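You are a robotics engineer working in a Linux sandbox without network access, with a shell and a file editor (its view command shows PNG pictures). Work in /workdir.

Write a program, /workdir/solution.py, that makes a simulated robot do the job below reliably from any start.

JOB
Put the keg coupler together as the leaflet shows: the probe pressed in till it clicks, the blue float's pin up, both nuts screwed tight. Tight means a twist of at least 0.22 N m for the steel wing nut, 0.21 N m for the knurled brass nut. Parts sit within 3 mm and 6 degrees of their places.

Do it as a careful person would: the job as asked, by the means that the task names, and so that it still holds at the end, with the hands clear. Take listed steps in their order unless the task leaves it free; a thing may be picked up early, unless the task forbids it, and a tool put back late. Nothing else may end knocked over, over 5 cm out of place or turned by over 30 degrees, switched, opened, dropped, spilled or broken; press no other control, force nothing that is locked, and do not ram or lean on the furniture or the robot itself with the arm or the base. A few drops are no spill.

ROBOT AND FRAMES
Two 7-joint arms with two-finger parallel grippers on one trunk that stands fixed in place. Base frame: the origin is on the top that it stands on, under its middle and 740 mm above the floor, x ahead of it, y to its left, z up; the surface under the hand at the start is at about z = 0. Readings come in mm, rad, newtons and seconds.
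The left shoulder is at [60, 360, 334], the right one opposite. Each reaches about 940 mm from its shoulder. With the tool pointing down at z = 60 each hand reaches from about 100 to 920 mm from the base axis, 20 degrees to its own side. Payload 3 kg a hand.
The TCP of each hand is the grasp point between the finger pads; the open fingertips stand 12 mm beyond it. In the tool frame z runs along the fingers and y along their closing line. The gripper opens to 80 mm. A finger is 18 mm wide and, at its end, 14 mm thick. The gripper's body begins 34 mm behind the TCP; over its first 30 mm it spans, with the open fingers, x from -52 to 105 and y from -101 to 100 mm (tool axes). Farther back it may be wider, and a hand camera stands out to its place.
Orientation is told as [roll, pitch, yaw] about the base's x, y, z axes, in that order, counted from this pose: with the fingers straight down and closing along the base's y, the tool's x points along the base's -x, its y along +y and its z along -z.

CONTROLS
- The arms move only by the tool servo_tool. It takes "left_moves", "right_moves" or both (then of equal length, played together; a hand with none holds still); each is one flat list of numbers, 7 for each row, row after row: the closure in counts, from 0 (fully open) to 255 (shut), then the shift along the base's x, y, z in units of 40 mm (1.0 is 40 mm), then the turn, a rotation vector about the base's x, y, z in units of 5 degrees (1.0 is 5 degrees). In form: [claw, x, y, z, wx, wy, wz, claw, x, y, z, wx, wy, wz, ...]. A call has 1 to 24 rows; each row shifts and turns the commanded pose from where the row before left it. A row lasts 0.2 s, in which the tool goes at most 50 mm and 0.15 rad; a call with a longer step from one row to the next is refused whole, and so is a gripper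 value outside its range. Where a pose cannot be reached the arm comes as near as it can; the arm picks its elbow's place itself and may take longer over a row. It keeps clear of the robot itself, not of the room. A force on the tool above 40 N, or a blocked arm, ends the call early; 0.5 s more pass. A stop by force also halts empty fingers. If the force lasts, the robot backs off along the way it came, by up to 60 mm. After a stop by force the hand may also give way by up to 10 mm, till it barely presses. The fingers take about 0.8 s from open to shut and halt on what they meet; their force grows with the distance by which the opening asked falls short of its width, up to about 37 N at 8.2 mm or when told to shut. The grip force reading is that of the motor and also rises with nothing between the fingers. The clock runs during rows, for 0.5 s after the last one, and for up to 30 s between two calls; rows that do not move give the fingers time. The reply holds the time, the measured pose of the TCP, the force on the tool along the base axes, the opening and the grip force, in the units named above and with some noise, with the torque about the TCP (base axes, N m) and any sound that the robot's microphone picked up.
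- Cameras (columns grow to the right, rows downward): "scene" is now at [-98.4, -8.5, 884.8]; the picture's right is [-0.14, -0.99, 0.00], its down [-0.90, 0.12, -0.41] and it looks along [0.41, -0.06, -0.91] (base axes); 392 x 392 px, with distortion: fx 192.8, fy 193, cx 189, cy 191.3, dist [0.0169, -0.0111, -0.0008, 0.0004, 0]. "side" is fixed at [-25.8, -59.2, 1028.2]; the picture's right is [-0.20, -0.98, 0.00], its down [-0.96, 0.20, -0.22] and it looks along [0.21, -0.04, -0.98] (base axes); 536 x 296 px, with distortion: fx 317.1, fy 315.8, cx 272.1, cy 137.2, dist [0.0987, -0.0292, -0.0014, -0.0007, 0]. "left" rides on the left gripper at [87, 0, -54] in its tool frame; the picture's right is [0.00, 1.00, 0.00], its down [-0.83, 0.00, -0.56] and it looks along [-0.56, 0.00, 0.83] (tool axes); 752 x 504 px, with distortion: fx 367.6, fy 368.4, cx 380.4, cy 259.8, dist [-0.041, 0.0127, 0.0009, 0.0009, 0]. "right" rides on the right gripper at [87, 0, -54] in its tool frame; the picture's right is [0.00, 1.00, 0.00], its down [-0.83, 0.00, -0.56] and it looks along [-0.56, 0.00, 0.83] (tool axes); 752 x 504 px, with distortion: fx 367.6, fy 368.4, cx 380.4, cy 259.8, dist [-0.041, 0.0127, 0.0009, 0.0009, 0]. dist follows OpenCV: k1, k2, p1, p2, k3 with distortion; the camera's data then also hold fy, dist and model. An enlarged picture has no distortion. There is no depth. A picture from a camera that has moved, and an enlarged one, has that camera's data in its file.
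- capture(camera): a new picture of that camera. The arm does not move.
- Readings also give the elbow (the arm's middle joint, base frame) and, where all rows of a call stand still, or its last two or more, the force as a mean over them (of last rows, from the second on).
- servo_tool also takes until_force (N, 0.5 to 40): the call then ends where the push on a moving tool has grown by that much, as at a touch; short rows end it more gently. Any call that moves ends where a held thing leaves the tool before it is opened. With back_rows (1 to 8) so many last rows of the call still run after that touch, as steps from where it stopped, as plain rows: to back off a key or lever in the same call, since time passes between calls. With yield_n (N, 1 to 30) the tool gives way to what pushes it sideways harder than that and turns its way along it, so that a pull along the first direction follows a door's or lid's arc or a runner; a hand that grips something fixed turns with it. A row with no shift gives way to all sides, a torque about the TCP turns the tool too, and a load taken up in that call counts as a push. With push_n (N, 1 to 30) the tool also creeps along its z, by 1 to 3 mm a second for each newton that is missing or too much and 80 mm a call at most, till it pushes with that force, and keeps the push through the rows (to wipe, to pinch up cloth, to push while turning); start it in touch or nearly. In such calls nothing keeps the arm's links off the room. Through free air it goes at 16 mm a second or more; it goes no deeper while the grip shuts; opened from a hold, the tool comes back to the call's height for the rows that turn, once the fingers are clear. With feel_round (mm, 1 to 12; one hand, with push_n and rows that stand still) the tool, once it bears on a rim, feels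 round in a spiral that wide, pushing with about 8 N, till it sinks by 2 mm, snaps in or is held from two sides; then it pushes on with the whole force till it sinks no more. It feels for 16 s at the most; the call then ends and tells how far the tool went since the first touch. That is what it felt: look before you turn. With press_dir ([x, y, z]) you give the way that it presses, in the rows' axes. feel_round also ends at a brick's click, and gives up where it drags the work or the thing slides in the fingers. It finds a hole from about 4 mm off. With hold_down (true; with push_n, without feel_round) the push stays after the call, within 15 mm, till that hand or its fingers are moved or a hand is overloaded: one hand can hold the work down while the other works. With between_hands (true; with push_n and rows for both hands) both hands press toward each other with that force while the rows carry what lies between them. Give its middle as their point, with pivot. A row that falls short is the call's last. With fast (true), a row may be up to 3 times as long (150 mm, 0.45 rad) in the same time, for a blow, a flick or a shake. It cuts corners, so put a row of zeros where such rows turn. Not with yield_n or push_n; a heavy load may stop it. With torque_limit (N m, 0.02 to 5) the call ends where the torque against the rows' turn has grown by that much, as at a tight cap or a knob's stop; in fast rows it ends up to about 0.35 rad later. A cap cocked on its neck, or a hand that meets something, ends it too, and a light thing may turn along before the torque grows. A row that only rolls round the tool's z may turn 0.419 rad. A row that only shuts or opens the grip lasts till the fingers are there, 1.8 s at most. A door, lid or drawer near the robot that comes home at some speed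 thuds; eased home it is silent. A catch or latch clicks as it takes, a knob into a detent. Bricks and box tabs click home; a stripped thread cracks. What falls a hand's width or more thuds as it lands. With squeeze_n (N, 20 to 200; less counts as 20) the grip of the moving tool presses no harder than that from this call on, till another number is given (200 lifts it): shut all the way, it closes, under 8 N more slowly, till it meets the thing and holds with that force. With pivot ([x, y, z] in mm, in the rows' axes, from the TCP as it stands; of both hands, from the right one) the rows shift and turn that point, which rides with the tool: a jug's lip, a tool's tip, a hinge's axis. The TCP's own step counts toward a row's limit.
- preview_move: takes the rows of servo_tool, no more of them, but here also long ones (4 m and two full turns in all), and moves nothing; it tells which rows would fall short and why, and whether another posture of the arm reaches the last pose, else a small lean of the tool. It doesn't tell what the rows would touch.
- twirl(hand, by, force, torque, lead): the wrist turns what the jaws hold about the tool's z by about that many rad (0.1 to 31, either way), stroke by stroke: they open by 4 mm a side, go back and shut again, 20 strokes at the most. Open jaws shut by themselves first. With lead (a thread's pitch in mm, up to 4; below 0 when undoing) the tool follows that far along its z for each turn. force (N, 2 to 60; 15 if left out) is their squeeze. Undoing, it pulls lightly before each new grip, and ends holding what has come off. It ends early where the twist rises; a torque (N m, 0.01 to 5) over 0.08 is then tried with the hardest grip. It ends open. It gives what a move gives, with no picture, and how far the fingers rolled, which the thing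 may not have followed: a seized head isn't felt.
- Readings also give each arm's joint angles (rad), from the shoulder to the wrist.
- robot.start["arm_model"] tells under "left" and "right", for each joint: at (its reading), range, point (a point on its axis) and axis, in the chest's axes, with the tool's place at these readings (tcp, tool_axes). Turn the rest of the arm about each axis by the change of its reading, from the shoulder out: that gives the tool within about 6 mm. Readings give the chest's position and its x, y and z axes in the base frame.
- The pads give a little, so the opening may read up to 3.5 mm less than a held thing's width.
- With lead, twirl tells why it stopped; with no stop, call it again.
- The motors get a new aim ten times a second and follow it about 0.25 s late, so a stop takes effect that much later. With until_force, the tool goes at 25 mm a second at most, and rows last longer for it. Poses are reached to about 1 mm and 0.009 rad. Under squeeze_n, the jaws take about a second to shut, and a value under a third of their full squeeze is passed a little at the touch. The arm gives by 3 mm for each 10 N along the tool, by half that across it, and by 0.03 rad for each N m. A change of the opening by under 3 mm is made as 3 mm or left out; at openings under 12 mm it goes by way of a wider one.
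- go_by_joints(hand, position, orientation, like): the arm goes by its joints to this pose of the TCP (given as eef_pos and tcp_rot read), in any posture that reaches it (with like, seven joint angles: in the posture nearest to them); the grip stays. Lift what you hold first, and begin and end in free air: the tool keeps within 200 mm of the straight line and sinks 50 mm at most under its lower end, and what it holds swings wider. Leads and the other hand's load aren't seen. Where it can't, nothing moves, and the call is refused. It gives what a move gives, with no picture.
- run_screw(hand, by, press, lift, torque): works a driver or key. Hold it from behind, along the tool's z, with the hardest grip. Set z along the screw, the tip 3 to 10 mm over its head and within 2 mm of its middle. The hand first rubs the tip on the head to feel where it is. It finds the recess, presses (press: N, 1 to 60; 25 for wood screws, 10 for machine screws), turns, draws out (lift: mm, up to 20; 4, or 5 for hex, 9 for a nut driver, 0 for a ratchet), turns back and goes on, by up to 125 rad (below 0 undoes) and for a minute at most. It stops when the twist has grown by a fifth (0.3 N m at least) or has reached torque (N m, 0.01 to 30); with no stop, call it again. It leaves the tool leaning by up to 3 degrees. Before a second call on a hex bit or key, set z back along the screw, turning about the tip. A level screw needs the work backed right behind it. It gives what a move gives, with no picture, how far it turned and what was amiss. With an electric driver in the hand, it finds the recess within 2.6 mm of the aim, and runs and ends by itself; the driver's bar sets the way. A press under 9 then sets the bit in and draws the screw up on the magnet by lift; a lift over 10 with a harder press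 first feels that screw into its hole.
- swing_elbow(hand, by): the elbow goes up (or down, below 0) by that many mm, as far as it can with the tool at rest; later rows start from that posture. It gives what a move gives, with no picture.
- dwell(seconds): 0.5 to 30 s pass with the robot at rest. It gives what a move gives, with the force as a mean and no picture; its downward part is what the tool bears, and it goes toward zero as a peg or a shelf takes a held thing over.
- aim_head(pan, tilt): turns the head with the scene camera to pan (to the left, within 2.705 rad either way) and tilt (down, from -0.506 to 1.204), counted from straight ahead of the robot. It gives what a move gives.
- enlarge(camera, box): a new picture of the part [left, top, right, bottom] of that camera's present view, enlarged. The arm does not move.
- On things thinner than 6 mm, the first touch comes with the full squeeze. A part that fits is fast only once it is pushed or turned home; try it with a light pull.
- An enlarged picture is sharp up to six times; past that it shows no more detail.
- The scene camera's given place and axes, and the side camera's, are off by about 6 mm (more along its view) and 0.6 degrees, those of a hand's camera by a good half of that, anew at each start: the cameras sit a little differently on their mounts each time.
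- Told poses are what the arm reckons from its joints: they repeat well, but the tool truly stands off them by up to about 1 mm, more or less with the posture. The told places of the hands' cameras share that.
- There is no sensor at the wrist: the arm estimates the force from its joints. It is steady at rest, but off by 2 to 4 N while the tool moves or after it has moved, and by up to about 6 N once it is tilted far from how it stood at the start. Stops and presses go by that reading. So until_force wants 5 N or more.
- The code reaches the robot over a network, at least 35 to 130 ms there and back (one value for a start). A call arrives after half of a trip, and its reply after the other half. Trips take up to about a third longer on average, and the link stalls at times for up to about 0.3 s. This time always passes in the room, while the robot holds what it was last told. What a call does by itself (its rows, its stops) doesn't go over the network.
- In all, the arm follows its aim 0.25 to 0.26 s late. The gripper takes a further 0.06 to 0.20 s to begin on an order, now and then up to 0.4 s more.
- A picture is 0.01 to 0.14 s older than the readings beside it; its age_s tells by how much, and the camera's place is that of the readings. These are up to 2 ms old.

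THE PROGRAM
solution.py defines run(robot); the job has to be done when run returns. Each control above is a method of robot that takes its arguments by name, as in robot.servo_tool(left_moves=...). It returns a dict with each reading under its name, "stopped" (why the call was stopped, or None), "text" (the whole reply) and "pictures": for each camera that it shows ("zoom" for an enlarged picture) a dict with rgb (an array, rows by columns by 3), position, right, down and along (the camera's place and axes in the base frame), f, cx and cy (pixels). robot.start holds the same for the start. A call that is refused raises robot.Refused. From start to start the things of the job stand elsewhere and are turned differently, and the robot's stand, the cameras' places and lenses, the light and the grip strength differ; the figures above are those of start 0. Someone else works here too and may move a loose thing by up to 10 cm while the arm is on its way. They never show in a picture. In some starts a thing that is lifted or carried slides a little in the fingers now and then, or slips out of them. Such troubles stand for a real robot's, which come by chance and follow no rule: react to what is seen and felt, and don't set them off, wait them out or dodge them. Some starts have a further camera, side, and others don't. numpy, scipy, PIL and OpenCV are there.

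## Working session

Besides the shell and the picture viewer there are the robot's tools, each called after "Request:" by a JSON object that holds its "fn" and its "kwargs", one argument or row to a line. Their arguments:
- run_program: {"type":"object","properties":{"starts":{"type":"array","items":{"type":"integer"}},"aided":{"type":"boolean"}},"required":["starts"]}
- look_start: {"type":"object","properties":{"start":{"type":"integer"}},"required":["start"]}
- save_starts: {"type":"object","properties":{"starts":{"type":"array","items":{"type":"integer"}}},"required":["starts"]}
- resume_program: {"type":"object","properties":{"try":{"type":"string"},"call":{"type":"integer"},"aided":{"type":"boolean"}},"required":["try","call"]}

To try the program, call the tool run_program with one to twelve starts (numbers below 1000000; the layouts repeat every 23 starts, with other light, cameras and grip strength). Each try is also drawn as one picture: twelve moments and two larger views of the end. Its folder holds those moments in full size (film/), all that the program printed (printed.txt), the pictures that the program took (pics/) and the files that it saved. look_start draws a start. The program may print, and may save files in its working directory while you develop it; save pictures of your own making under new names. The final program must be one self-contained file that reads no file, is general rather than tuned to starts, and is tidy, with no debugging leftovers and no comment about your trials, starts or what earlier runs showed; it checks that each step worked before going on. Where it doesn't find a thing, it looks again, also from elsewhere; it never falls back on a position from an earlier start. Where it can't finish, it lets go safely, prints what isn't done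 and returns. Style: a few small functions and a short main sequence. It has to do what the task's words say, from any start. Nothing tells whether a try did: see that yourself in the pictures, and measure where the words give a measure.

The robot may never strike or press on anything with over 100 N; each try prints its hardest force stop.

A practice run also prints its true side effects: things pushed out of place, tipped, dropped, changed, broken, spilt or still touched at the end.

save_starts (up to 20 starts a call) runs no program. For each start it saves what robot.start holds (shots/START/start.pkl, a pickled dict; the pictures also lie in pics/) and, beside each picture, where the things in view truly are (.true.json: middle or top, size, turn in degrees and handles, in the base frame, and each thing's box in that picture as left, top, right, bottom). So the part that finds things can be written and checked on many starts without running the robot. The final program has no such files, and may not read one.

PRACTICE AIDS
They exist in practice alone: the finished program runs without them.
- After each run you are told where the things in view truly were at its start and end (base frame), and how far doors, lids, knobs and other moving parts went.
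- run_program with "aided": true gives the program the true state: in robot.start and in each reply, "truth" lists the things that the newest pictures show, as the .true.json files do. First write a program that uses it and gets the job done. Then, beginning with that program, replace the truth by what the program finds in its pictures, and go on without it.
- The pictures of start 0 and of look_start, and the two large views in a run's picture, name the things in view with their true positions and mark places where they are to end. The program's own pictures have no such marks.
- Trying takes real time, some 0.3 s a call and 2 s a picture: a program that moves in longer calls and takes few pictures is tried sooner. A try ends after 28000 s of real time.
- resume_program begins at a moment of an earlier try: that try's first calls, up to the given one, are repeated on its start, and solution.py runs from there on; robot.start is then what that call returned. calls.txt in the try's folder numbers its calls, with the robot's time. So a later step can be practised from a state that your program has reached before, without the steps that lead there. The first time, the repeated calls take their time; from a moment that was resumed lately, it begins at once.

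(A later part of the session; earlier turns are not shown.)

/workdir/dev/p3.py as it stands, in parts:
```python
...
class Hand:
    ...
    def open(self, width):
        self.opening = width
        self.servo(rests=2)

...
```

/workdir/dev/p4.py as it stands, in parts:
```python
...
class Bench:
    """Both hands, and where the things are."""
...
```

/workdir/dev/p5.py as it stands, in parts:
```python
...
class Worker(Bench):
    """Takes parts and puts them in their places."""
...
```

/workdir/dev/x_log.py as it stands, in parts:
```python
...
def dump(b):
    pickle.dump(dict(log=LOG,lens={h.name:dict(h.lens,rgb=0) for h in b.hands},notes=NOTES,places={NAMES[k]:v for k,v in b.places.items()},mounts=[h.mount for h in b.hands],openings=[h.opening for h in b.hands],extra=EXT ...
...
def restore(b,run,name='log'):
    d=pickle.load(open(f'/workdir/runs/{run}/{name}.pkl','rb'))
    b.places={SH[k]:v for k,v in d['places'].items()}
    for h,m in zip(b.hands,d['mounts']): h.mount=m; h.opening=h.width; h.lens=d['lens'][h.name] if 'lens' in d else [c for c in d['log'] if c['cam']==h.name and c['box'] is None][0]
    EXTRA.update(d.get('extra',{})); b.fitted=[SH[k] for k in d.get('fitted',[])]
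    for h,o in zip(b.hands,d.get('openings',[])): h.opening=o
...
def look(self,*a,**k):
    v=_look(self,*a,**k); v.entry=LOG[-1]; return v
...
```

```bash
cd /workdir/dev; cat p4.py
```

```text
# ---------------------------------------------------------------- the bench

Way = namedtuple("Way", "cost tools width thickness turn", defaults=(0, 0))
LEAN_COST = [-1, -0.4, -0.1, 0.95, 1], [14, 12, 3, 2, 0]    # by the cosine of the angle between fingers and part


def aimed(point, distance, rotation):
    """The tool pose from which the camera looks at a point."""
    camera = pose(rotation=rotation) @ CAMERA_MOUNT
    return pose(point - camera[:3, 2] * distance - camera[:3, 3], rotation)


class Bench:
    """Both hands, and where the things are."""

    def __init__(self, robot):
        self.robot, self.hands = robot, [Hand(robot, "left"), Hand(robot, "right")]
        self.places, self.fitted = {}, []

    def other(self, hand):
        return self.hands[hand is self.hands[0]]

    def things(self, *without):
        return np.vstack([MAST, *(shape.solid(T) for shape, T in self.places.items() if shape not in without)])

    def plan(self, hands, ways, *without):
        """Of these ways the best that one of the hands can go: the cost, hand, way and first posture."""
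        things, ways, best = self.things(*without), sorted(ways, key=lambda way: way.cost), (np.inf, None, None, None)
        balls = np.vstack([things, *(hand.foot for hand in self.hands)])
        for batch in (ways[k:k + 40] for k in range(0, len(ways), 40)):
            batch = [way for way in batch if way.cost + 4 < best[0] and hand_gaps(way.tools[-1:], way.width, balls) > 0.5]
            for hand in hands if batch else ():
                gaps = np.array([hand_gaps(way.tools, way.width, balls) for way in batch])
                tools, room = np.array([way.tools for way in batch]), np.vstack([things, self.other(hand).foot])
                first, costs = hand.postures(tools[:, 0], room)
                q = first
                costs += [way.cost for way in batch] + np.maximum(25 - gaps[:, 0], 0) / 5
                costs += np.interp(gaps.min(1), [0.5, 1, 3, 6, 15], [99, 12, 5, 2, 0])
                for later in tools[:, 1:].transpose(1, 0, 2, 3):
                    q, reached = hand.chain.inverse(later, q, 10)
                    costs += np.where(reached & (hand.chain.link_gaps(q, room) > 3), hand.chain.strain(q) / 4, np.inf)
                if costs.min() < min(best[0], 99):
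                    best = costs.min(), hand, batch[costs.argmin()], first[costs.argmin()]
        return best

    def go(self, hand, target, posture=None):
        balls = np.vstack([self.things(), self.other(hand).body()])
        if posture is None:
            (posture,), (cost,) = hand.postures(target[None], balls)
            if cost == np.inf:
                raise Trouble("the %s arm has no posture for a pose" % hand.name)
        hand.travel(target, posture, balls)

    def park(self, hand):
        self.go(hand, pose([260, 360 * hand.side, 460], pointing(-45 * hand.side)))

    def prepare(self):
        for hand in self.hands:
            x, y, z = hand.tool[:3, 3]
            if x > 500 and y * hand.side > 50:
                hand.servo(shifted(hand.tool, [0, 70 * hand.side, max(0, 340 - z)]))
            hand.servo(pose([330, hand.tool[1, 3], 370], pointing(0)), step=45)

    def survey(self):
        """Looks over the table with both hands and finds all things that are not fitted yet."""
        for hand in self.hands:
            self.go(hand, pose([330, 170 * hand.side, 370], pointing(0)))
        pictures = [(hand, hand.tool, hand.picture()) for hand in self.hands]
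        for hand in self.hands:
            self.go(hand, aimed([260, 150 * hand.side, 0], 420, pointing(0, 34)))
            if hand.mount is CAMERA_MOUNT:
                hand.calibrate()
        views = [View(picture, tool @ hand.mount, [apply(tool, cover) for cover in finger_covers(80)])
                 for hand, tool, picture in pictures] + [hand.look() for hand in self.hands]
        self.find_fixtures(Overview(views, (-20, -430), (620, 400), 2.5))
        overview = Overview(views, (-20, -430), (620, 400))
        for part in PARTS:
            if part not in self.fitted:
                self.find_part(part, overview)

    def find_fixtures(self, overview):
        def settle(shape, guesses):
            fits = [fit(shape, T, overview.views, np.diag([5, 5, 0.5, 0, 0, 0.1]), 4) for T in guesses]
            self.places[shape] = max(fits, key=lambda found: found[1] * shape.painted(found[0], overview.views) ** 0.5)[0]

        def rests(yaws, x=0):
            return [pose([x, 0, 0], turn(UP, yaw)) for yaw in yaws]

        behind = lattice(np.arange(-150, 151, 7), np.arange(-400, 401, 7), [0])
        settle(LEAFLET, search(LEAFLET, rests(range(-24, 25, 2), 560), behind, overview.views[:2], 7)[:8])
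        if COUPLER not in self.places:
            settle(POST, search(POST, rests([0], 560), behind, overview.views[:2], 7))
            settle(COUPLER, overview.guesses(COUPLER, rests(range(0, 360, 4)), 5))
        free = True
        for holder in HOLDERS:
            settle(holder, overview.guesses(holder, rests(range(0, 180, 4)), 5, free))
            free = overview.outside(self.places[holder], 95, 45)

    def guesses(self, part, overview):
        """Groups of poses at which a part may be, the likeliest group first."""
        places = self.places
        if part.socket:
            yield [places[holder] @ pose([x, 0, part.socket]) for holder in HOLDERS for x in (-50, 0, 50)]
        free = overview.outside(places[LEAFLET], 105, 215) & overview.outside(places[POST], 42, 42)
        free &= overview.outside(places[COUPLER], *((40, 125) if part.colour is GREY else (30, 30)))
        for holder in HOLDERS:
            free &= overview.outside(places[holder], 78, 28)
        for tilt in part.tilts:
            yield overview.guesses(part, part.resting(tilt), 3, free)
        rest = part.resting(part.tilts[0])[0]
        yield [places[COUPLER] @ shifted(rest, p) for p in lattice([-60, -30, 30, 60], np.arange(-75, 76, 30), [0])]

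    def floor(self, point):
        """The height of what a thing rests on at this point: the coupler's plate or the table."""
        return 8.0 * (np.abs(apply(np.linalg.inv(self.places[COUPLER]), point)[:2] - [0, -4]) < [58, 80]).all()

    def find_part(self, part, overview):
        self.places.pop(part, None)
        span = 6 + part.length / 7
        for guesses in self.guesses(part, overview):
            found = [locate(part, shifted(T, self.floor(part.middle(T)) * UP), overview.views, span) for T in guesses]
            for T, rough in sorted(found, key=lambda found: -found[1])[:2]:
                shown = [view.shows(apply(T, part.core)).mean() - np.linalg.norm(view.eye - T[:3, 3]) / 1000
                         for view in overview.views[-2:]]
                view = self.hands[np.argmax(shown)].look(part.middle(T), part.length / 2 + part.radius + span)
                T, score = locate(part, T, [view], span / 2)
                self.note("find", part, T, rough, score)
                if score > 0.4:
                    self.places[part] = T
                    return

    def ways_to_take(self, part):
        """All ways to come down on a part and grip it; a lying part may be gripped askew, which turns it."""
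        T, ways = self.places[part], []
        upright = abs(T[2, 2]) > 0.95
        heading = np.degrees(np.arctan2(*T[1::-1, 0 if upright else 2]))
        turns = product(range(0, 360, 9), [0]) if upright else product([0, 180], [0, 15, -15, 30, -30])
        for (yaw, skew), pitch, (height, thickness, cost) in product(turns, range(-60, 61, 10), part.holds):
            point = apply(T, height * UP)
            tool = pose(point, pointing(heading + yaw + skew, pitch)) @ pose(-part.depth * UP)
            grip = np.linalg.inv(tool) @ turned(T, skew, point)
            room = box_gaps(hand_boxes(thickness + 4), part.solid(grip))
            cost += np.interp(-grip[2, 2], *LEAN_COST) - min(grip[0, 2], 0) * 2 + abs(skew) / 6 + abs(pitch) / 30
            for spare in (14, 7) if room > 0 else ():
                width = thickness + spare + 0.5 * abs(skew)
                tips = apply(tool, lattice([-7.5, 7.5], [0], [12]))
                rise = max(self.floor(point) + 1.5 - tips[:, 2].min(), 0)
                if rise < 7:
                    tools = [shifted(tool, rise * UP) @ pose(-back * UP) for back in (55, 25, 0)]
                    ways.append(Way(cost + 14 / spare + rise / 2 + 0.3 * RANDOM.random(), tools, width, thickness, skew))
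        return ways

    def ways_to_put(self, grip, seat, width, rises):
        tools = [seat @ pose(rotation=turn(UP, yaw)) @ np.linalg.inv(grip) for yaw in range(0, 360, 10)]
        return [Way(0.3 * RANDOM.random(), [shifted(tool, up * UP) for up in rises], width) for tool in tools]

    def examine(self, hand, point, radius):
        """Views of a place from where the hand is and, where there is room, from there with the wrist turned."""
        start, views, balls = hand.tool, [hand.look(point, radius)], np.vstack([self.things(), hand.foot])
        for degrees in np.array([70, -70, 45, -45]) * -np.sign(hand.q[6] + 0.8):
            sweep = [start @ pose(rotation=turn(-UP, part * degrees)) for part in (0.3, 0.7, 1)]
            reachable = hand.chain.low[6] < hand.q[6] + np.radians(degrees) < hand.chain.high[6]
            if reachable and hand_gaps(sweep, hand.width, balls, hand.load).min() > 8:
                hand.servo(sweep[-1], rests=1)
                views.append(hand.look(point, radius))
                hand.servo(start, rests=1)
                break
        return views
```

```bash
cd /workdir/dev; cat p5.py x_log.py x1.py show.py sim.py base.py
```

```text
# ---------------------------------------------------------------- handling

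PITCH = 1.81


class Worker(Bench):
    """Takes parts and puts them in their places."""

    def take(self, part):
        """Grips a part and lifts it; gives the hand and the part's pose in it."""
        for _ in range(3):
            planned = self.places[part]
            cost, hand, way, posture = self.plan(self.hands, self.ways_to_take(part), part)
            if hand is None:
                raise Trouble("no room to grip the " + part.name)
            self.note("take", part, hand.name, cost, way.tools[-1], way.width, way.turn)
            self.park(self.other(hand))
            hand.open(way.width)
            self.go(hand, way.tools[0], posture)
            T, score = locate(part, planned, self.examine(hand, part.middle(planned), part.length / 2 + part.radius + 4), 8)
            self.note("hover", part, planned, T, score)
            if score < 0.15:
                raise Trouble("the %s is not where it was" % part.name)
            T = self.places[part] = part.spun(T, planned)
            if np.abs(part.solid(T) - part.solid(planned)).max() < 4:
                break
        above, near, tool = T @ np.linalg.inv(planned) @ way.tools
        hand.servo(near, rests=1)
        hand.servo(tool, step=5, rests=1, until_force=10)
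        hand.servo(tool, rests=1)
        self.rd(hand, "down")
        hand.open(way.thickness - 2.5 if part is SEAL else 0)
        self.rd(hand, "shut")
        grip = np.linalg.inv(hand.tool) @ turned(T, way.turn, apply(tool, part.depth * UP))
        del self.places[part]
        hand.servo(shifted(hand.tool, 12 * UP), step=6)
        hand.servo(shifted(above, 12 * UP), rests=1)
        self.rd(hand, "lifted")
        self.note("grip", grip)
        return hand, self.held(hand, part, grip)

    def held(self, hand, part, grip):
        """The part's pose in the hand as the camera sees it now."""
        T = hand.tool @ grip
        view = hand.look(part.middle(T), part.length / 2 + part.radius / 2 + 4)
        T, share = fit(part, T, [view], np.diag([2, 2, 2, 0.05, 0.05, 0.05]), 2)
        grip = np.linalg.inv(hand.tool) @ T
        self.note("held", grip, share)
        balls = part.solid(grip)
        hand.load = [[(balls[:, :3] - balls[:, 3:]).min(0), (balls[:, :3] + balls[:, 3:]).max(0)]]
        return grip

    def put(self, hand, part, grip, base, T, height, entry):
        """Aligns the held part over a base at pose T, lowers it to the height or till it rests, and lets it go."""
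        seat, width = shifted(T, (height - T[2, 3]) * UP), hand.width + 14
        tool = seat @ np.linalg.inv(grip)
        short = next(up for up in np.arange(0, 90, 0.5) if hand_gaps([shifted(tool, up * UP)], hand.width, base.solid(T)) > 0.5)
        entry -= height
        hover = entry + (20 if part is PROBE else 40)
        ways = self.ways_to_put(grip, seat, width, (hover, (hover + short) / 2, short + 3))
        cost, _, way, posture = self.plan([hand], ways, base)
        self.note("put", part, cost, short, way.tools[-1], posture)
        self.go(hand, way.tools[0], posture)
        hand.servo(way.tools[0], rests=1)
        if part is not PROBE:
            views = self.examine(hand, apply(T, base.length * UP), 24)
            for v in (views[:1], views[1:], views):
                T2, share = fit(base, T, v, np.diag([1.5, 1.5, 1, 0, 0, 0.001]), 2)
                self.note("base", T2, share)
            seat = shifted(seat, T2[:3, 3] - T[:3, 3])
        grip = self.held(hand, part, grip)
        tool = part.spun(seat, hand.tool @ grip) @ np.linalg.inv(grip) if part.round else pose(seat[:3, 3], (way.tools[0] @ grip)[:3, :3]) @ np.linalg.inv(grip)
        for _ in range(2):
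            hand.servo(shifted(tool, (entry + 4) * UP), rests=1)
        self.note("aim", tool)
        self.rd(hand, "entry")
        hand.look(apply(seat, entry * UP), 24)
        if entry - short > 15:
            hand.servo(shifted(tool, (entry - 8) * UP), step=1.5, until_force=6)
            hand.servo(shifted(tool, (short + 6) * UP), step=5, until_force=8)
        hand.servo(shifted(tool, (short - 2) * UP), step=1.2, until_force=6)
        self.rd(hand, "low")
        self.note("foot", hand.tool @ grip)
        hand.look(apply(seat, entry * UP), 24)
        hand.open(width)
        hand.load = []
        hand.servo(shifted(hand.tool, 8 * UP), step=4)
        hand.servo(way.tools[0], rests=1)
        self.places[part] = part.spun(seat, tool @ grip)
        self.fitted.append(part)
        views = self.examine(hand, part.middle(seat), 26)
        T2, share = fit(part if part is not PROBE else HEAD, self.places[part], views, np.diag([1.5, 1.5, 3, 0.02, 0.02, 0.05]), 2)
        self.note("after", T2, share)
        return T2

    def tighten(self, nut, height):
        """Screws a nut down stroke by stroke, till it resists with well over the twist that counts as tight."""
        T = self.places[nut]
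        centre, width = np.r_[T[:2, 3], height + nut.length + 3.5], 44 if nut.round else 76
        ways = [Way(240 / stroke, [pose(centre + 45 * UP, pointing(yaw))] +
                    [pose(centre, pointing(yaw - part * stroke)) for part in np.linspace(0, 1, 7)], width, turn=stroke)
                for yaw in range(0, 360, 10) for stroke in ((180, 120, 90, 60, 40) if nut.round else (180,))]
        cost, hand, way, posture = self.plan(self.hands, ways, nut)
        self.note("screw", hand.name, cost, way.turn, way.tools[1][:3, 0], posture)
        self.park(self.other(hand))
        hand.open(width)
        self.go(hand, way.tools[0], posture)
        wings = way.tools[1][:3, 0] @ T[:3, :2]
        done = 0 if nut.round else np.degrees(np.arctan2(wings[1], wings[0])) % 180
        hand.roll(done)
        hand.servo(way.tools[1] @ pose(rotation=turn(UP, done)), step=5, rests=1, until_force=10)
        for _ in range(int(1800 / way.turn)):
            hand.open(0)
            self.rd(hand, "grip")
            while done < way.turn - 3:
                done += hand.roll(way.turn - done, PITCH, torque_limit=0.35)
                self.rd(hand, "turned %d" % done)
                for _ in range(int(min(6, (way.turn - done) / 3))):
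                    done += hand.roll(3, rests=2)
                    self.rd(hand, " step")
                    if hand.twist > 0.55:
                        hand.open(width)
                        hand.servo(shifted(hand.tool, 45 * UP), rests=1)
                        self.note("after", *fit(nut, shifted(T, (height - T[2, 3]) * UP) if nut.round else pose([*T[:2, 3], height], hand.tool[:3, :3] @ pointing(0)), self.examine(hand, centre - 12 * UP, 32), np.diag([1, 1, 3, 0.02, 0.02, 0.2]), 2))
                        self.places[nut] = pose([*T[:2, 3], height], hand.tool[:3, :3] @ pointing(0))
                        return
            hand.open(width)
            hand.roll(-done)
            hand.servo(way.tools[1], rests=1)
            done = 0


import pickle,time,os
np.set_printoptions(precision=2,suppress=True,linewidth=200)
LOG=[]
_picture=Hand.picture
def picture(self,box=None):
    c=_picture(self,box)
    LOG.append(dict(c,cam=self.name,box=box,tool=self.tool.copy(),width=self.width,mount=self.mount.copy()))
    return c
Hand.picture=picture
def note(self,*a):
    f=lambda v: v.name if isinstance(v,Part) else (f'{v[:3,3].round(2)}{v[:3,2].round(3)}' if isinstance(v,np.ndarray) and v.shape==(4,4) else (round(float(v),2) if isinstance(v,(float,np.floating)) else v))
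    s=' '.join(str(f(v)) for v in a)
    open('notes.txt','a').write('[%d] %s\n'%(len(LOG),s))
    NOTES.append((len(LOG),[v.name if isinstance(v,Part) else v for v in a]))
NOTES=[]; EXTRA={}
Bench.note=note
NAMES={v:k for k,v in list(globals().items()) if isinstance(v,Shape)}; NAMES.update({HOLDERS[0]:'H0',HOLDERS[1]:'H1'})
def dump(b):
    pickle.dump(dict(log=LOG,lens={h.name:dict(h.lens,rgb=0) for h in b.hands},notes=NOTES,places={NAMES[k]:v for k,v in b.places.items()},mounts=[h.mount for h in b.hands],openings=[h.opening for h in b.hands],extra=EXTRA,fitted=[NAMES[k] for k in b.fitted],truth=b.robot.start.get('truth')),open('log.pkl','wb'))
SH={v:k for k,v in NAMES.items()}
def mark(b,name):
    import copy
    pickle.dump(dict(lens={h.name:dict(h.lens,rgb=0) for h in b.hands},places={NAMES[k]:v for k,v in b.places.items()},mounts=[h.mount for h in b.hands],openings=[h.opening for h in b.hands],extra=EXTRA,fitted=[NAMES[k] for k in b.fitted]),open(name+'.pkl','wb'))
    note(None,'MARK',name,max(h.reply['time_s'] for h in b.hands))
def restore(b,run,name='log'):
    d=pickle.load(open(f'/workdir/runs/{run}/{name}.pkl','rb'))
    b.places={SH[k]:v for k,v in d['places'].items()}
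    for h,m in zip(b.hands,d['mounts']): h.mount=m; h.opening=h.width; h.lens=d['lens'][h.name] if 'lens' in d else [c for c in d['log'] if c['cam']==h.name and c['box'] is None][0]
    EXTRA.update(d.get('extra',{})); b.fitted=[SH[k] for k in d.get('fitted',[])]
    for h,o in zip(b.hands,d.get('openings',[])): h.opening=o
def rd(b,h,tag):
    r=h.reply; n=h.name
    b.note(tag,h.tool,'w',h.width,'F',r[n+'_wrist_force'],'M',np.round(r[n+'_moment'],3).tolist(),'g',r[n+'_grip_force'],(r['stopped'] or '').replace('the force on the tool changed by as much as was asked','touch').replace('stopped in ','').split(';')[0],[l for l in r['text'].split('\n') if not l.startswith(('left','right','time_s','chest','head','stopped'))] or '')
def tr(h,name):
    return [(t['centre'],t['tilt'],t['yaw']) for t in h.reply.get('truth') or [] if name in t['name']]

_fit=fit
def fit(shape,T,views,freedom,reach=1.5):
    T,share=_fit(shape,T,views,freedom,reach)
    for v in views:
        if hasattr(v,'entry') and shape in NAMES: v.entry.setdefault('fits',[]).append((NAMES[shape],T,share))
    return T,share
_look=Hand.look
def look(self,*a,**k):
    v=_look(self,*a,**k); v.entry=LOG[-1]; return v
Hand.look=look
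_route=Hand.route
def route(self,goal,balls):
    t=time.time(); r=_route(self,goal,balls)
    if len(r)>1: note(None,'route',self.name,len(r),time.time()-t)
    return r
Hand.route=route
Bench.rd=rd
def run(robot):
    b=Worker(robot); restore(b,'018_start5','wing'); L,R=b.hands
    try:
        b.tighten(WING_NUT,116); mark(b,'wing')
        b.places[STEEL_TAIL][2,3]=122
        P=b.places[COUPLER]@pose([0,-60,0])
        h,G=b.take(VALVE)
        b.places[VALVE]=b.put(h,VALVE,G,PORT,P,75,90); mark(b,'valve')
        h,G=b.take(BRASS_TAIL)
        b.places[BRASS_TAIL]=b.put(h,BRASS_TAIL,G,VALVE,b.places[VALVE],91.5,95); mark(b,'tail')
        h,G=b.take(BRASS_NUT)
        b.places[BRASS_NUT]=b.put(h,BRASS_NUT,G,BRASS_TAIL,b.places[BRASS_TAIL],86,129); mark(b,'nut')
        b.tighten(BRASS_NUT,82); mark(b,'done')
    finally: dump(b)
# show.py run idx...  : montage of logged pictures with noted poses
exec(open('/workdir/dev/base.py').read())
import glob
run=glob.glob('/workdir/runs/%s*'%sys.argv[1])[0]; d=pickle.load(open(run+'/log.pkl','rb'))
def V(c): return View(c,c['tool']@c['mount'],[apply(c['tool'],k) for k in finger_covers(c['width'])])
raw='r' in sys.argv
idx=[int(a) for a in sys.argv[2:] if a!='r'] or range(len(d['log']))
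ims=[]
for i in idx:
    c=d['log'][i]; best={}
    for n,T,*sh in c.get('fits',[]):
        if n not in best or not sh or sh[0]>=best[n][1]: best[n]=(T,sh[0] if sh else 0)
    items=[(globals()[n],T) for n,(T,_) in best.items() if n in globals() and not raw]
    ims.append(draw(V(c),items,1.3,text=str(i)))
mont(ims,min(len(ims),3 if len(ims)<=9 else 4),660 if len(ims)<=9 else 495)
# offline stand-in robot for planning tests
exec(open('/workdir/dev/base.py').read()); exec(open('/workdir/dev/p4.py').read())
PO=pickle.load(open('/workdir/data/poses.pkl','rb'))
class FakeRobot:
    def __init__(s,k):
        import os
        s.start=pickle.load(open(f'/workdir/shots/{k}/start.pkl','rb'))
def bench(s):
    b=Bench(FakeRobot(s)); pl=pickle.load(open(f'/workdir/data/places{s}.pkl','rb')); tr=load(s)['truth']
    t=tr['leaflet']
    b.places={COUPLER:pl['coupler'],POST:pl['post'],LEAFLET:pose([*t['centre'][:2],0],turn(UP,t['yaw']+90)),HOLDERS[0]:pl['h0'],HOLDERS[1]:pl['h1']}
    for p,n in zip(PARTS,['steel probe','blue check float','black seal','steel hose tail','steel wing nut','red gas valve','brass hose tail','knurled brass nut']):
        t=tr[n]; T=PO.get((s,n),pl.get(n))
        if T is None or abs(T[2,2])>0.95:
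            T=pose(t['centre'],turn(UP,t['yaw'])@turn([1,0,0],180*(t['tilt']>120)))@pose(-(10 if p is WING_NUT else p.length/2)*UP)
        b.places[p]=T
    return b
import pickle,time,sys,numpy as np
sys.path.insert(0,'/workdir/dev')
from mont import mont
exec(''.join(open('/workdir/dev/'+f).read() for f in ('p1.py','p2.py','p2b.py','p3.py')))
np.set_printoptions(precision=2,suppress=True,linewidth=200)
def told(c):
    return pose(c['position'],Rotation.from_matrix(np.stack([c['right'],c['down'],c['along']],1)).as_matrix())
def load(s): return pickle.load(open(f'/workdir/data/{s}.pkl','rb'))
def get(d,cam,tag): return [c for c in d['log'] if c['cam']==cam and c['tag']==tag]
def draw(view,items,gain=1.0,scale=1,rot=True,text=None):
    im=np.clip((np.exp(view.logs)-20)[...,::-1]*gain,0,255).astype(np.uint8).copy()
    if scale!=1: im=cv2.resize(im,None,fx=scale,fy=scale,interpolation=cv2.INTER_CUBIC)
    for k,(sh,T) in enumerate(items):
        for u,v in (view.project(sh.outline(T,view.eye)[0])+0.5)*scale-0.5:
            cv2.circle(im,(int(u*16),int(v*16)),14,[(0,255,0),(255,0,255),(255,255,0),(0,255,255)][k%4],-1,cv2.LINE_AA,4)
    if rot: im=im[::-1,::-1].copy()
    if text: cv2.putText(im,text,(5,22),0,0.7,(0,255,255),2)
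    return im

FING=pickle.load(open('/workdir/data/fing.pkl','rb'))[1]
def view_of(s,c): return View(c,c['tool']@np.linalg.inv(FING[s,c['cam']])@CAMERA_MOUNT,[apply(c['tool'],k) for k in finger_covers(c['width'])])
```

```bash
cd /workdir/runs/022_start5; ls; grep -n MARK notes.txt; grep -n "stops so far" notes.txt | head -2 | cut -c1-400; head -70 notes.txt | cut -c1-210
```

```text
calls.txt
done.pkl
film
film.png
log.pkl
notes.txt
nut.pkl
pics
printed.txt
solution.py
tail.pkl
valve.pkl
wing.pkl
31:[2] MARK wing 523.0
51:[12] MARK valve 571.1
71:[22] MARK tail 620.3
90:[32] MARK nut 671.3
270:[32] MARK done 1087.1
14:[0] grip [330.  -49.8 136.9][-0. -0. -1.] w 28.5 F [-0.3, -0.1, 1.5] M [0.16, 0.04, 0.02] g 29.7  ['stops so far: 1, the hardest at 40 N']
15:[0] turned 75 [329.9 -49.7 136.8][-0.  0. -1.] w 28.8 F [-0.2, 0.4, 0.7] M [0.08, -0.24, 0.02] g 30.1 row 13 (left hand): the torque grew by the amount asked ['stops so far: 1, the hardest at 40 N']
[0] screw left 6.18 180 [-0.94  0.34  0.  ] [ 0.72  0.07  0.26  2.42 -0.03  0.65  0.66]
[0] grip [329.6 -49.9 137.3][ 0.  0. -1.] w 29.1 F [0.2, -1.3, 3.3] M [0.03, -0.08, -0.13] g 30.1  
[0] turned 180 [329.7 -50.  136.7][ 0. -0. -1.] w 29.1 F [-0.6, -0.2, 2.7] M [0.1, -0.15, 0.05] g 29.9  
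[0] grip [329.6 -49.5 137.7][ 0. -0. -1.] w 29.1 F [0.0, -2.6, 1.1] M [0.14, 0.15, -0.08] g 29.4  
[0] turned 179 [330.2 -49.9 136.9][-0. -0. -1.] w 29.1 F [0.1, -1.1, 1.4] M [0.02, 0.17, -0.04] g 30.3  
[0] grip [329.8 -49.7 137.2][ 0. -0. -1.] w 28.8 F [-0.4, 0.1, 1.2] M [0.03, -0.12, 0.0] g 30.1  
[0] turned 179 [329.8 -49.6 136.5][ 0.   -0.01 -1.  ] w 28.8 F [0.6, -0.9, 1.3] M [0.11, -0.04, -0.09] g 30.2  
[0] grip [329.7 -49.6 137. ][ 0.  0. -1.] w 28.8 F [-0.5, -0.2, 2.0] M [0.08, -0.09, -0.12] g 30.3  
[0] turned 180 [330.  -49.7 136.2][-0. -0. -1.] w 28.8 F [0.6, -1.6, -3.4] M [0.16, -0.04, -0.02] g 30.5  
[0] grip [329.3 -49.6 137.4][ 0.  0. -1.] w 28.8 F [0.4, 0.3, 0.8] M [0.25, -0.03, -0.09] g 29.9  
[0] turned 180 [330.3 -50.5 136.4][ 0.  0. -1.] w 28.8 F [6.5, -1.2, 1.1] M [-0.05, -0.18, -0.08] g 30.2  
[0] grip [330.5 -50.  137. ][ 0. -0. -1.] w 28.5 F [-1.3, 0.5, 1.6] M [0.01, -0.17, 0.01] g 29.9  
[0] turned 180 [329.6 -49.8 136.1][ 0. -0. -1.] w 28.5 F [-5.6, -0.3, 2.3] M [0.01, 0.06, -0.03] g 29.9  
[0] grip [330.  -49.8 136.9][-0. -0. -1.] w 28.5 F [-0.3, -0.1, 1.5] M [0.16, 0.04, 0.02] g 29.7  ['stops so far: 1, the hardest at 40 N']
[0] turned 75 [329.9 -49.7 136.8][-0.  0. -1.] w 28.8 F [-0.2, 0.4, 0.7] M [0.08, -0.24, 0.02] g 30.1 row 13 (left hand): the torque grew by the amount asked ['stops so far: 1, the hardest at 40 N']
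[0]  step [329.9 -49.6 136.8][-0.  0. -1.] w 28.8 F [-0.5, -0.4, 0.4] M [0.16, -0.13, 0.47] g 29.2  ['stops so far: 1, the hardest at 40 N']
[0]  step [329.9 -49.2 136.8][-0.  0. -1.] w 28.8 F [-0.9, 0.1, 1.0] M [0.1, -0.09, 0.41] g 29.8  ['stops so far: 1, the hardest at 40 N']
[0]  step [329.9 -49.2 136.8][-0.  0. -1.] w 29.1 F [-0.3, -0.9, 1.7] M [0.17, -0.04, 0.23] g 30.7  ['stops so far: 1, the hardest at 40 N']
[0]  step [329.9 -49.2 136.8][-0.  0. -1.] w 29.4 F [0.0, 0.0, 1.6] M [-0.02, -0.04, 0.15] g 29.9  ['stops so far: 1, the hardest at 40 N']
[0]  step [330.  -49.2 136.8][-0.01  0.   -1.  ] w 29.4 F [-0.4, 0.3, 0.9] M [-0.05, -0.1, 0.16] g 30.3  ['stops so far: 1, the hardest at 40 N']
[0]  step [330.1 -49.  136.8][-0.01  0.   -1.  ] w 29.4 F [-1.0, 0.2, 1.5] M [0.03, -0.24, 0.14] g 30.5  ['stops so far: 1, the hardest at 40 N']
[0] turned 173 [329.9 -49.7 137. ][-0.01  0.   -1.  ] w 28.8 F [0.4, 0.6, 0.2] M [0.09, 0.05, 0.02] g 30.4 row 13 (left hand): the torque grew by the amount asked ['stops so far: 1, the hardest at 40 N']
[0]  step [330.  -49.7 137. ][-0.01  0.   -1.  ] w 28.8 F [0.9, 0.3, 0.7] M [0.14, 0.12, 0.34] g 30.1  ['stops so far: 1, the hardest at 40 N']
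[0]  step [329.9 -49.7 137. ][-0.01  0.   -1.  ] w 29.1 F [-0.3, 0.5, 0.2] M [0.05, 0.1, 0.52] g 30.4  ['stops so far: 1, the hardest at 40 N']
[0] grip [330.  -49.9 136.5][-0.    0.01 -1.  ] w 29.1 F [-0.9, -0.7, 1.8] M [0.18, -0.05, 0.16] g 30.2  ['stops so far: 1, the hardest at 40 N']
[0] turned 0 [330.1 -49.9 136.5][-0.  0. -1.] w 28.8 F [0.0, -0.2, 2.4] M [0.04, 0.05, 0.08] g 29.4 row 2 (left hand): the torque grew by the amount asked ['stops so far: 1, the hardest at 40 N']
[0]  step [330.4 -50.  136.5][-0.  0. -1.] w 28.8 F [-0.3, -0.6, 2.0] M [0.05, 0.0, 0.51] g 29.8  ['stops so far: 1, the hardest at 40 N']
[0]  step [330.  -49.9 136.5][-0.  0. -1.] w 29.1 F [-1.0, 0.1, 2.6] M [0.11, 0.05, 0.49] g 29.7  ['stops so far: 1, the hardest at 40 N']
[0]  step [330.  -49.8 136.5][ 0.  0. -1.] w 29.1 F [-0.8, 0.0, 2.7] M [0.01, -0.08, 0.91] g 29.9  ['stops so far: 1, the hardest at 40 N']
[2] after [329.95 -49.71 115.82][ 0. -0.  1.] 0.42
[2] MARK wing 523.0
[2] take red valve left 2.55 [177.84 -28.09  25.51][ 0.  0. -1.] 33.0 0
[2] route left 2 0.04
[4] hover red valve [177.84 -28.09   0.01][0. 0. 1.] [177.83 -29.17   0.06][0. 0. 1.] 0.29
[4] down [178.  -29.1  25.8][-0. -0. -1.] w 33.0 F [0.0, -1.1, 1.9] M [0.14, 0.02, -0.03] g 0.0  ['stops so far: 1, the hardest at 40 N']
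[4] shut [177.9 -29.4  25. ][-0.    0.01 -1.  ] w 9.0 F [-0.4, -1.1, 2.0] M [0.17, -0.01, 0.06] g 29.9  ['stops so far: 1, the hardest at 40 N']
[4] lifted [177.4 -28.7  92.2][ 0. -0. -1.] w 9.0 F [-0.3, -1.2, 1.5] M [0.23, -0.15, -0.19] g 30.0  ['stops so far: 1, the hardest at 40 N']
[4] grip [ 0.05  0.03 24.94][ 0.01  0.   -1.  ]
[5] held [-0.13 -1.09 24.29][-0.    0.01 -1.  ] 0.2
[5] put red valve 3.71 3.5 [ 330.89 -109.39  105.8 ][ 0.01  0.   -1.  ] [ 0.98  0.25  0.07  2.25 -0.05  0.64 -0.03]
[5] route left 2 0.04
[7] base [ 330.07 -109.83    0.71][0. 0. 1.] 0.49
[7] base [ 329.91 -109.73    0.47][0. 0. 1.] 0.51
[7] base [ 330.07 -109.65    0.76][0. 0. 1.] 0.45
[8] held [-0.02 -1.13 24.19][ 0. -0. -1.] 0.19
[8] aim [ 331.11 -109.2    99.95][-0.  0. -1.]
[8] entry [ 332.1 -109.   119.1][-0.01  0.01 -1.  ] w 9.0 F [-0.5, 0.3, 2.4] M [0.09, -0.04, 0.03] g 29.9  ['stops so far: 1, the hardest at 40 N']
[9] low [ 330.7 -109.6  102.1][-0.    0.01 -1.  ] w 9.0 F [0.0, 0.6, 4.1] M [0.12, 0.01, 0.12] g 30.3  ['stops so far: 1, the hardest at 40 N']
[9] foot [ 329.58 -109.99   77.91][ 0. -0.  1.]
[12] after [ 330.3  -109.5    75.54][0. 0. 1.] 0.59
[12] MARK valve 571.1
[12] take brass hose tail left 1.36 [ 322.36 -327.84   49.31][ 0.  0. -1.] 23.2 0
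[12] route left 2 0.1
[14] hover brass hose tail [ 322.36 -327.84   21.31][0. 0. 1.] [ 321.87 -328.87   21.39][0. 0. 1.] 0.37
[14] down [ 321.8 -329.2   49.1][-0.01 -0.   -1.  ] w 23.0 F [0.2, -0.8, 2.9] M [0.24, 0.09, 0.12] g 0.0  ['stops so far: 1, the hardest at 40 N']
[14] shut [ 321.8 -329.2   49.1][-0.01 -0.   -1.  ] w 8.0 F [0.2, -0.7, 3.0] M [0.22, 0.1, 0.11] g 30.2  ['stops so far: 1, the hardest at 40 N']
[14] lifted [ 322.6 -328.9  116.9][ 0. -0. -1.] w 8.0 F [0.4, -0.9, -0.1] M [0.12, 0.03, 0.01] g 29.7  ['stops so far: 1, the hardest at 40 N']
[14] grip [ 0.28  0.32 27.71][ 0.   -0.01 -1.  ]
[15] held [-1.25  0.13 28.15][ 0.02 -0.01 -1.  ] 0.57
[15] put brass hose tail 0.39 0.0 [ 329.97 -108.86  122.66][-0.01  0.01 -1.  ] [ 1.15  0.24 -0.1   2.24  0.05  0.69 -0.04]
[15] route left 2 0.33
[17] base [ 330.59 -109.55   75.5 ][0. 0. 1.] 0.61
[17] base [ 330.55 -109.47   75.62][0. 0. 1.] 0.57
[17] base [ 330.55 -109.48   75.61][0. 0. 1.] 0.6
[18] held [-1.28 -0.11 28.27][ 0.02  0.   -1.  ] 0.59
[18] aim [ 330.21 -108.7   119.86][-0.01  0.01 -1.  ]
[18] entry [ 329.8 -108.5  127.2][-0.01  0.02 -1.  ] w 8.0 F [-0.8, -1.2, 1.2] M [0.2, -0.08, -0.06] g 29.7  ['stops so far: 1, the hardest at 40 N']
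[19] low [ 330.2 -109.1  118.9][-0.    0.01 -1.  ] w 8.0 F [-0.2, -0.6, 4.0] M [0.22, -0.11, 0.12] g 30.3  ['stops so far: 1, the hardest at 40 N']
[19] foot [ 330.6  -110.05   90.62][-0.    0.01  1.  ]
[22] after [ 329.58 -108.96   91.29][0.01 0.01 1.  ] 0.47
```

View /workdir/start0/pics/000_scene.png

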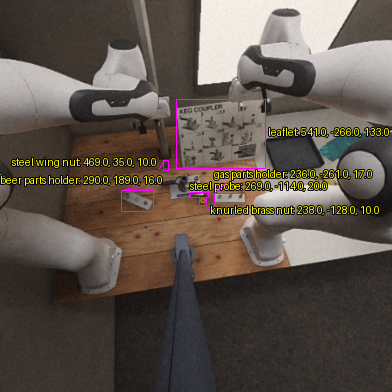

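```bash
cd /workdir/runs/022_start5; sed -n 225,290p calls.txt | cut -c1-200; cat printed.txt | head -20 | cut -c1-300; sed -n 71,130p notes.txt | sed "s/\['stops so far.*//" | cut -c1-200
```

```text
225 349.4 s enlarge
226 352.3 s servo_tool
227 352.5 s enlarge
228 355.6 s servo_tool
229 357.4 s go_by_joints
230 358.9 s servo_tool
231 360.8 s go_by_joints
232 362.8 s go_by_joints
233 364.8 s servo_tool
234 367.5 s servo_tool
235 369.1 s servo_tool
236 373.0 s servo_tool
237 375.6 s servo_tool
238 377.1 s servo_tool
239 380.4 s servo_tool
240 383.6 s servo_tool
241 384.7 s servo_tool
242 386.3 s servo_tool
243 390.0 s servo_tool
244 394.4 s servo_tool
245 396.6 s servo_tool
246 399.9 s servo_tool
247 403.1 s servo_tool
248 404.2 s servo_tool
249 405.7 s servo_tool
250 408.9 s servo_tool
251 413.3 s servo_tool
252 415.7 s servo_tool
253 419.0 s servo_tool
254 422.2 s servo_tool
255 423.3 s servo_tool
256 425.0 s servo_tool
257 429.4 s servo_tool
258 433.4 s servo_tool
259 436.1 s servo_tool
260 439.3 s servo_tool
261 442.6 s servo_tool
262 443.6 s servo_tool
263 445.3 s servo_tool
264 448.5 s servo_tool
265 451.8 s servo_tool
266 453.9 s servo_tool
267 457.2 s servo_tool
268 460.5 s servo_tool
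269 461.6 s servo_tool
270 463.4 s servo_tool
271 466.8 s servo_tool
272 470.8 s servo_tool
273 472.1 s servo_tool
274 475.4 s servo_tool
275 478.7 s servo_tool
276 479.7 s servo_tool
277 481.2 s servo_tool
278 484.3 s servo_tool
279 485.6 s servo_tool
280 486.8 s servo_tool
281 488.1 s servo_tool
282 489.3 s servo_tool
283 490.6 s servo_tool
284 491.8 s servo_tool
285 496.0 s servo_tool
286 497.2 s servo_tool
287 498.5 s servo_tool
288 499.9 s servo_tool
289 503.2 s servo_tool
290 506.5 s servo_tool
[22] MARK tail 620.3
[22] take knurled brass nut left 1.33 [ 450.14 -255.17   18.99][ 0.  0. -1.] 45.0 0
[22] route left 2 0.18
[24] hover knurled brass nut [ 450.14 -255.17   -0.01][0. 0. 1.] [ 449.59 -256.33    0.31][0. 0. 1.] 0.51
[24] down [ 449.3 -256.4   18.6][-0.    0.01 -1.  ] w 45.1 F [-0.2, 0.2, 2.0] M [0.06, 0.1, 0.11] g 0.1  
[24] shut [ 449.5 -256.4   18.7][-0.    0.01 -1.  ] w 30.1 F [0.0, 0.2, 2.0] M [0.05, 0.09, 0.1] g 30.0  
[24] lifted [ 449.4 -255.8   86.1][-0. -0. -1.] w 30.1 F [0.1, -1.3, 0.9] M [0.21, 0.16, -0.05] g 29.6  
[24] grip [-0.11  0.02 18.39][ 0.    0.01 -1.  ]
[25] held [-0.4  -0.13 18.33][ 0.01  0.01 -1.  ] 0.59
[25] put knurled brass nut 1.31 0.0 [ 329.66 -108.54  107.33][-0.01 -0.   -1.  ] [ 0.91  0.18  0.13  2.24 -0.03  0.72 -0.1 ]
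[27] base [ 329.93 -109.41   90.55][0.01 0.01 1.  ] 0.5
[27] base [ 329.55 -109.08   91.04][0.01 0.01 1.  ] 0.61
[27] base [ 329.66 -108.97   91.22][0.01 0.01 1.  ] 0.54
[28] held [-0.65 -0.09 18.4 ][ 0.01  0.   -1.  ] 0.59
[28] aim [ 329.66 -108.44  104.33][-0.01  0.01 -1.  ]
[28] entry [ 330.  -108.5  151.2][-0.01  0.01 -1.  ] w 30.1 F [0.0, 0.5, 1.4] M [0.03, -0.05, 0.07] g 29.7  
[29] low [ 329.8 -108.2  108.7][-0.01  0.01 -1.  ] w 30.1 F [-0.2, -0.6, 2.2] M [0.25, -0.04, 0.01] g 30.4 row 5 (left hand): touch 
[29] foot [ 329.77 -108.7    90.3 ][0.01 0.01 1.  ]
[32] after [ 329.92 -110.02   87.91][0. 0. 1.] 0.57
[32] MARK nut 671.3
[32] screw left 8.66 60 [-0.17  0.98  0.  ] [ 0.95  0.26  0.09  2.25 -0.04  0.63 -0.32]
[32] grip [ 329.9 -110.1  105.8][-0.  0. -1.] w 30.1 F [-0.1, -0.6, 2.6] M [0.11, -0.03, 0.04] g 29.7  
[32] turned 60 [ 329.6 -110.   105.6][-0.  0. -1.] w 30.1 F [0.3, 0.4, 2.1] M [0.2, 0.02, 0.05] g 29.9  
[32] grip [ 329.9 -110.2  104.9][ 0. -0. -1.] w 30.1 F [-0.4, -0.1, 1.3] M [0.22, -0.06, -0.02] g 29.8  
[32] turned 60 [ 329.6 -110.1  104.6][ 0. -0. -1.] w 30.1 F [0.5, -1.2, 1.9] M [0.32, 0.0, 0.04] g 30.1  
[32] grip [ 329.8 -110.4  105.9][-0.    0.01 -1.  ] w 30.1 F [-0.5, 0.1, 1.1] M [-0.03, -0.02, 0.0] g 30.0  
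[32] turned 60 [ 329.5 -110.2  105.6][-0.01  0.   -1.  ] w 30.1 F [0.4, 0.2, 1.8] M [0.16, 0.02, 0.03] g 29.6  
[32] grip [ 329.8 -110.2  105.4][ 0.  0. -1.] w 30.1 F [0.6, -0.5, 0.8] M [0.2, 0.02, -0.04] g 30.0  
[32] turned 59 [ 329.5 -110.   104.8][ 0.  0. -1.] w 30.1 F [-0.2, 0.0, 2.0] M [0.13, 0.11, -0.06] g 30.0  
[32] grip [ 329.6 -110.1  106. ][ 0.  0. -1.] w 30.1 F [-0.3, -0.6, 1.6] M [0.2, -0.01, 0.0] g 29.7  
[32] turned 60 [ 329.3 -110.   105.7][ 0. -0. -1.] w 29.8 F [-4.1, 0.9, 2.5] M [0.02, -0.14, 0.0] g 30.0  
[32] grip [ 329.7 -110.2  105.3][-0.  0. -1.] w 30.1 F [-0.1, 0.4, 0.6] M [0.1, -0.12, 0.05] g 30.5  
[32] turned 60 [ 329.5 -110.1  105. ][ 0.  0. -1.] w 30.1 F [-0.1, -0.6, 1.6] M [0.19, 0.06, 0.04] g 29.8  
[32] grip [ 329.7 -110.2  105.1][ 0.01  0.01 -1.  ] w 29.8 F [-0.3, -0.6, 2.0] M [0.32, -0.1, 0.01] g 29.6  
[32] turned 60 [ 329.4 -110.2  105. ][ 0.  0. -1.] w 29.8 F [-0.3, -0.9, 1.1] M [0.1, -0.06, -0.04] g 29.4  
[32] grip [ 329.7 -109.4  104.9][ 0. -0. -1.] w 29.8 F [-2.6, -0.2, 1.2] M [0.19, -0.07, -0.01] g 30.2  
[32] turned 60 [ 330.3 -109.6  104.6][-0. -0. -1.] w 29.8 F [0.0, -1.2, 1.6] M [0.24, -0.04, -0.02] g 30.5  
[32] grip [ 330.  -109.8  105.3][ 0.  0. -1.] w 29.8 F [1.1, 1.4, 0.1] M [-0.07, -0.07, -0.04] g 30.0  
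[32] turned 60 [ 330.2 -109.9  105. ][ 0. -0. -1.] w 29.8 F [-1.6, -0.2, 1.8] M [0.17, -0.2, -0.05] g 30.1  
[32] grip [ 329.9 -109.9  105.8][ 0.    0.01 -1.  ] w 29.8 F [-1.2, 1.2, 1.3] M [-0.03, -0.19, -0.11] g 30.1  
[32] turned 60 [ 329.9 -109.9  105.5][ 0.  0. -1.] w 29.8 F [-0.7, 0.3, 1.5] M [0.18, -0.03, -0.09] g 30.8  
[32] grip [ 329.9 -110.1  105.4][-0.  0. -1.] w 29.8 F [2.3, -0.9, 1.3] M [0.19, -0.02, 0.09] g 30.0  
[32] turned 60 [ 329.7 -110.   105.1][ 0.  0. -1.] w 29.8 F [0.1, -2.4, 0.4] M [0.28, -0.21, -0.01] g 30.2  
[32] grip [ 329.8 -109.8  104.9][ 0.01  0.01 -1.  ] w 29.8 F [-0.1, -0.7, 1.5] M [0.26, -0.12, -0.08] g 30.1  
[32] turned 60 [ 330.  -109.9  104.6][ 0.01  0.   -1.  ] w 29.8 F [-0.4, 0.0, 1.7] M [0.25, -0.07, -0.04] g 30.0  
[32] grip [ 329.8 -109.3  105. ][ 0.01 -0.   -1.  ] w 29.8 F [-1.4, -1.0, 1.2] M [0.23, 0.02, 0.03] g 29.6  
[32] turned 59 [ 330.1 -109.4  104.7][ 0.01 -0.   -1.  ] w 29.8 F [0.4, -1.2, 3.1] M [0.15, -0.11, -0.11] g 29.8  
[32] grip [ 330.1 -110.8  105. ][ 0. -0. -1.] w 29.8 F [-0.5, -0.7, 1.9] M [0.12, 0.0, 0.12] g 29.9  
[32] turned 60 [ 329.  -110.6  104.6][ 0.  0. -1.] w 29.8 F [-2.3, 0.4, 1.8] M [0.02, 0.01, 0.01] g 30.1  
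[32] grip [ 329.8 -109.4  105.4][ 0.  0. -1.] w 29.4 F [-0.5, 0.4, 1.8] M [0.13, 0.01, -0.15] g 30.0  
[32] turned 59 [ 330.1 -109.5  105.1][ 0.  0. -1.] w 29.4 F [-0.4, 0.7, 2.5] M [-0.01, -0.09, 0.01] g 30.3  
[32] grip [ 330.  -110.6  104.8][ 0.01  0.   -1.  ] w 29.4 F [0.9, 0.5, 1.7] M [0.13, 0.01, 0.02] g 30.1  
[32] turned 60 [ 329.5 -110.2  104.8][ 0.01  0.   -1.  ] w 29.4 F [-3.7, 1.1, 2.5] M [-0.05, -0.15, 0.02] g 29.7  
[32] grip [ 330.  -110.2  104.5][-0.01  0.   -1.  ] w 29.4 F [-1.1, -0.2, 2.7] M [0.16, -0.2, 0.02] g 29.7  
[32] turned 59 [ 329.5 -110.   104.3][-0.  0. -1.] w 29.4 F [0.5, -0.6, 2.3] M [0.31, -0.03, 0.06] g 29.6  
[32] grip [ 330.  -110.1  104.8][ 0.  0. -1.] w 29.4 F [-0.7, -0.2, 1.7] M [0.15, -0.04, -0.02] g 30.0  
[32] turned 59 [ 329.8 -110.   104.6][ 0. -0. -1.] w 29.4 F [-1.4, 0.5, 2.1] M [0.09, -0.1, 0.18] g 30.0 row 9 (left hand): the torque grew by the amount asked 
[32] grip [ 330.  -110.   105.2][ 0.  0. -1.] w 29.4 F [-0.8, 1.3, 1.9] M [0.06, -0.04, 0.04] g 29.8  
[32] turned 9 [ 330.  -110.   105.1][-0.  0. -1.] w 29.8 F [0.1, 0.3, 2.1] M [0.17, 0.09, -0.08] g 30.2 row 3 (left hand): the torque grew by the amount asked 
[32]  step [ 330.  -110.   105.1][ 0.  0. -1.] w 29.8 F [-0.1, -0.7, 1.5] M [0.31, -0.12, 0.22] g 30.6  
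```

View /workdir/runs/022_start5/film.png

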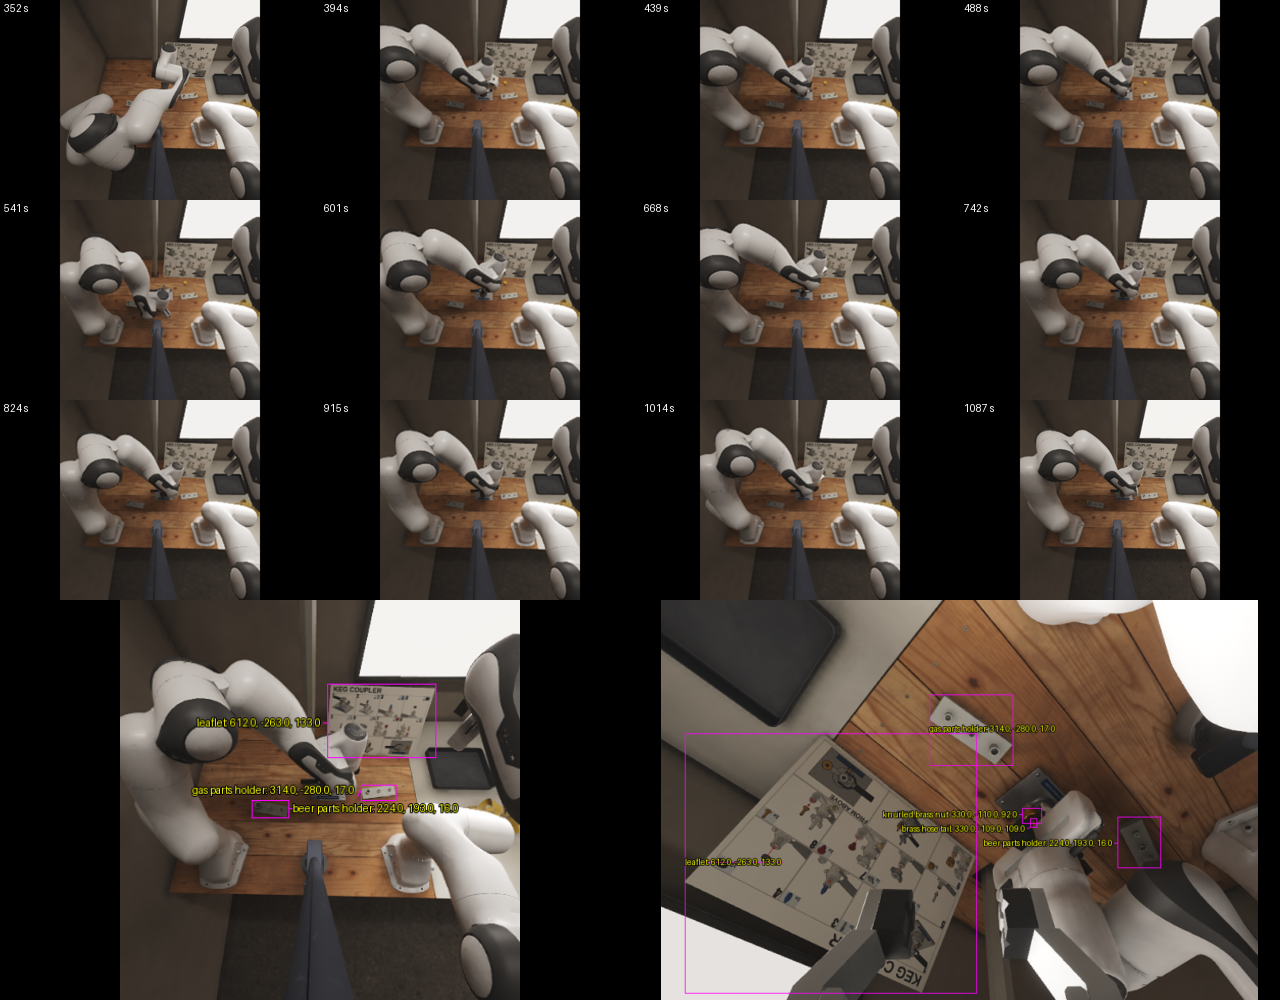

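```bash
cd /workdir/dev; cat > x1.py <<'EOF'
Bench.rd=rd
def run(robot):
    b=Worker(robot); restore(b,'018_start5','wing'); L,R=b.hands
    try:
        L.opening=0
        print(robot.start['text'][:900])
        L.open(76); print(L.reply['text'][:1200])
        L.look([330,-50,130],40)
        L.look()
    finally: dump(b)
EOF
./mk x_log.py x1.py
```

```text
(no output)
```

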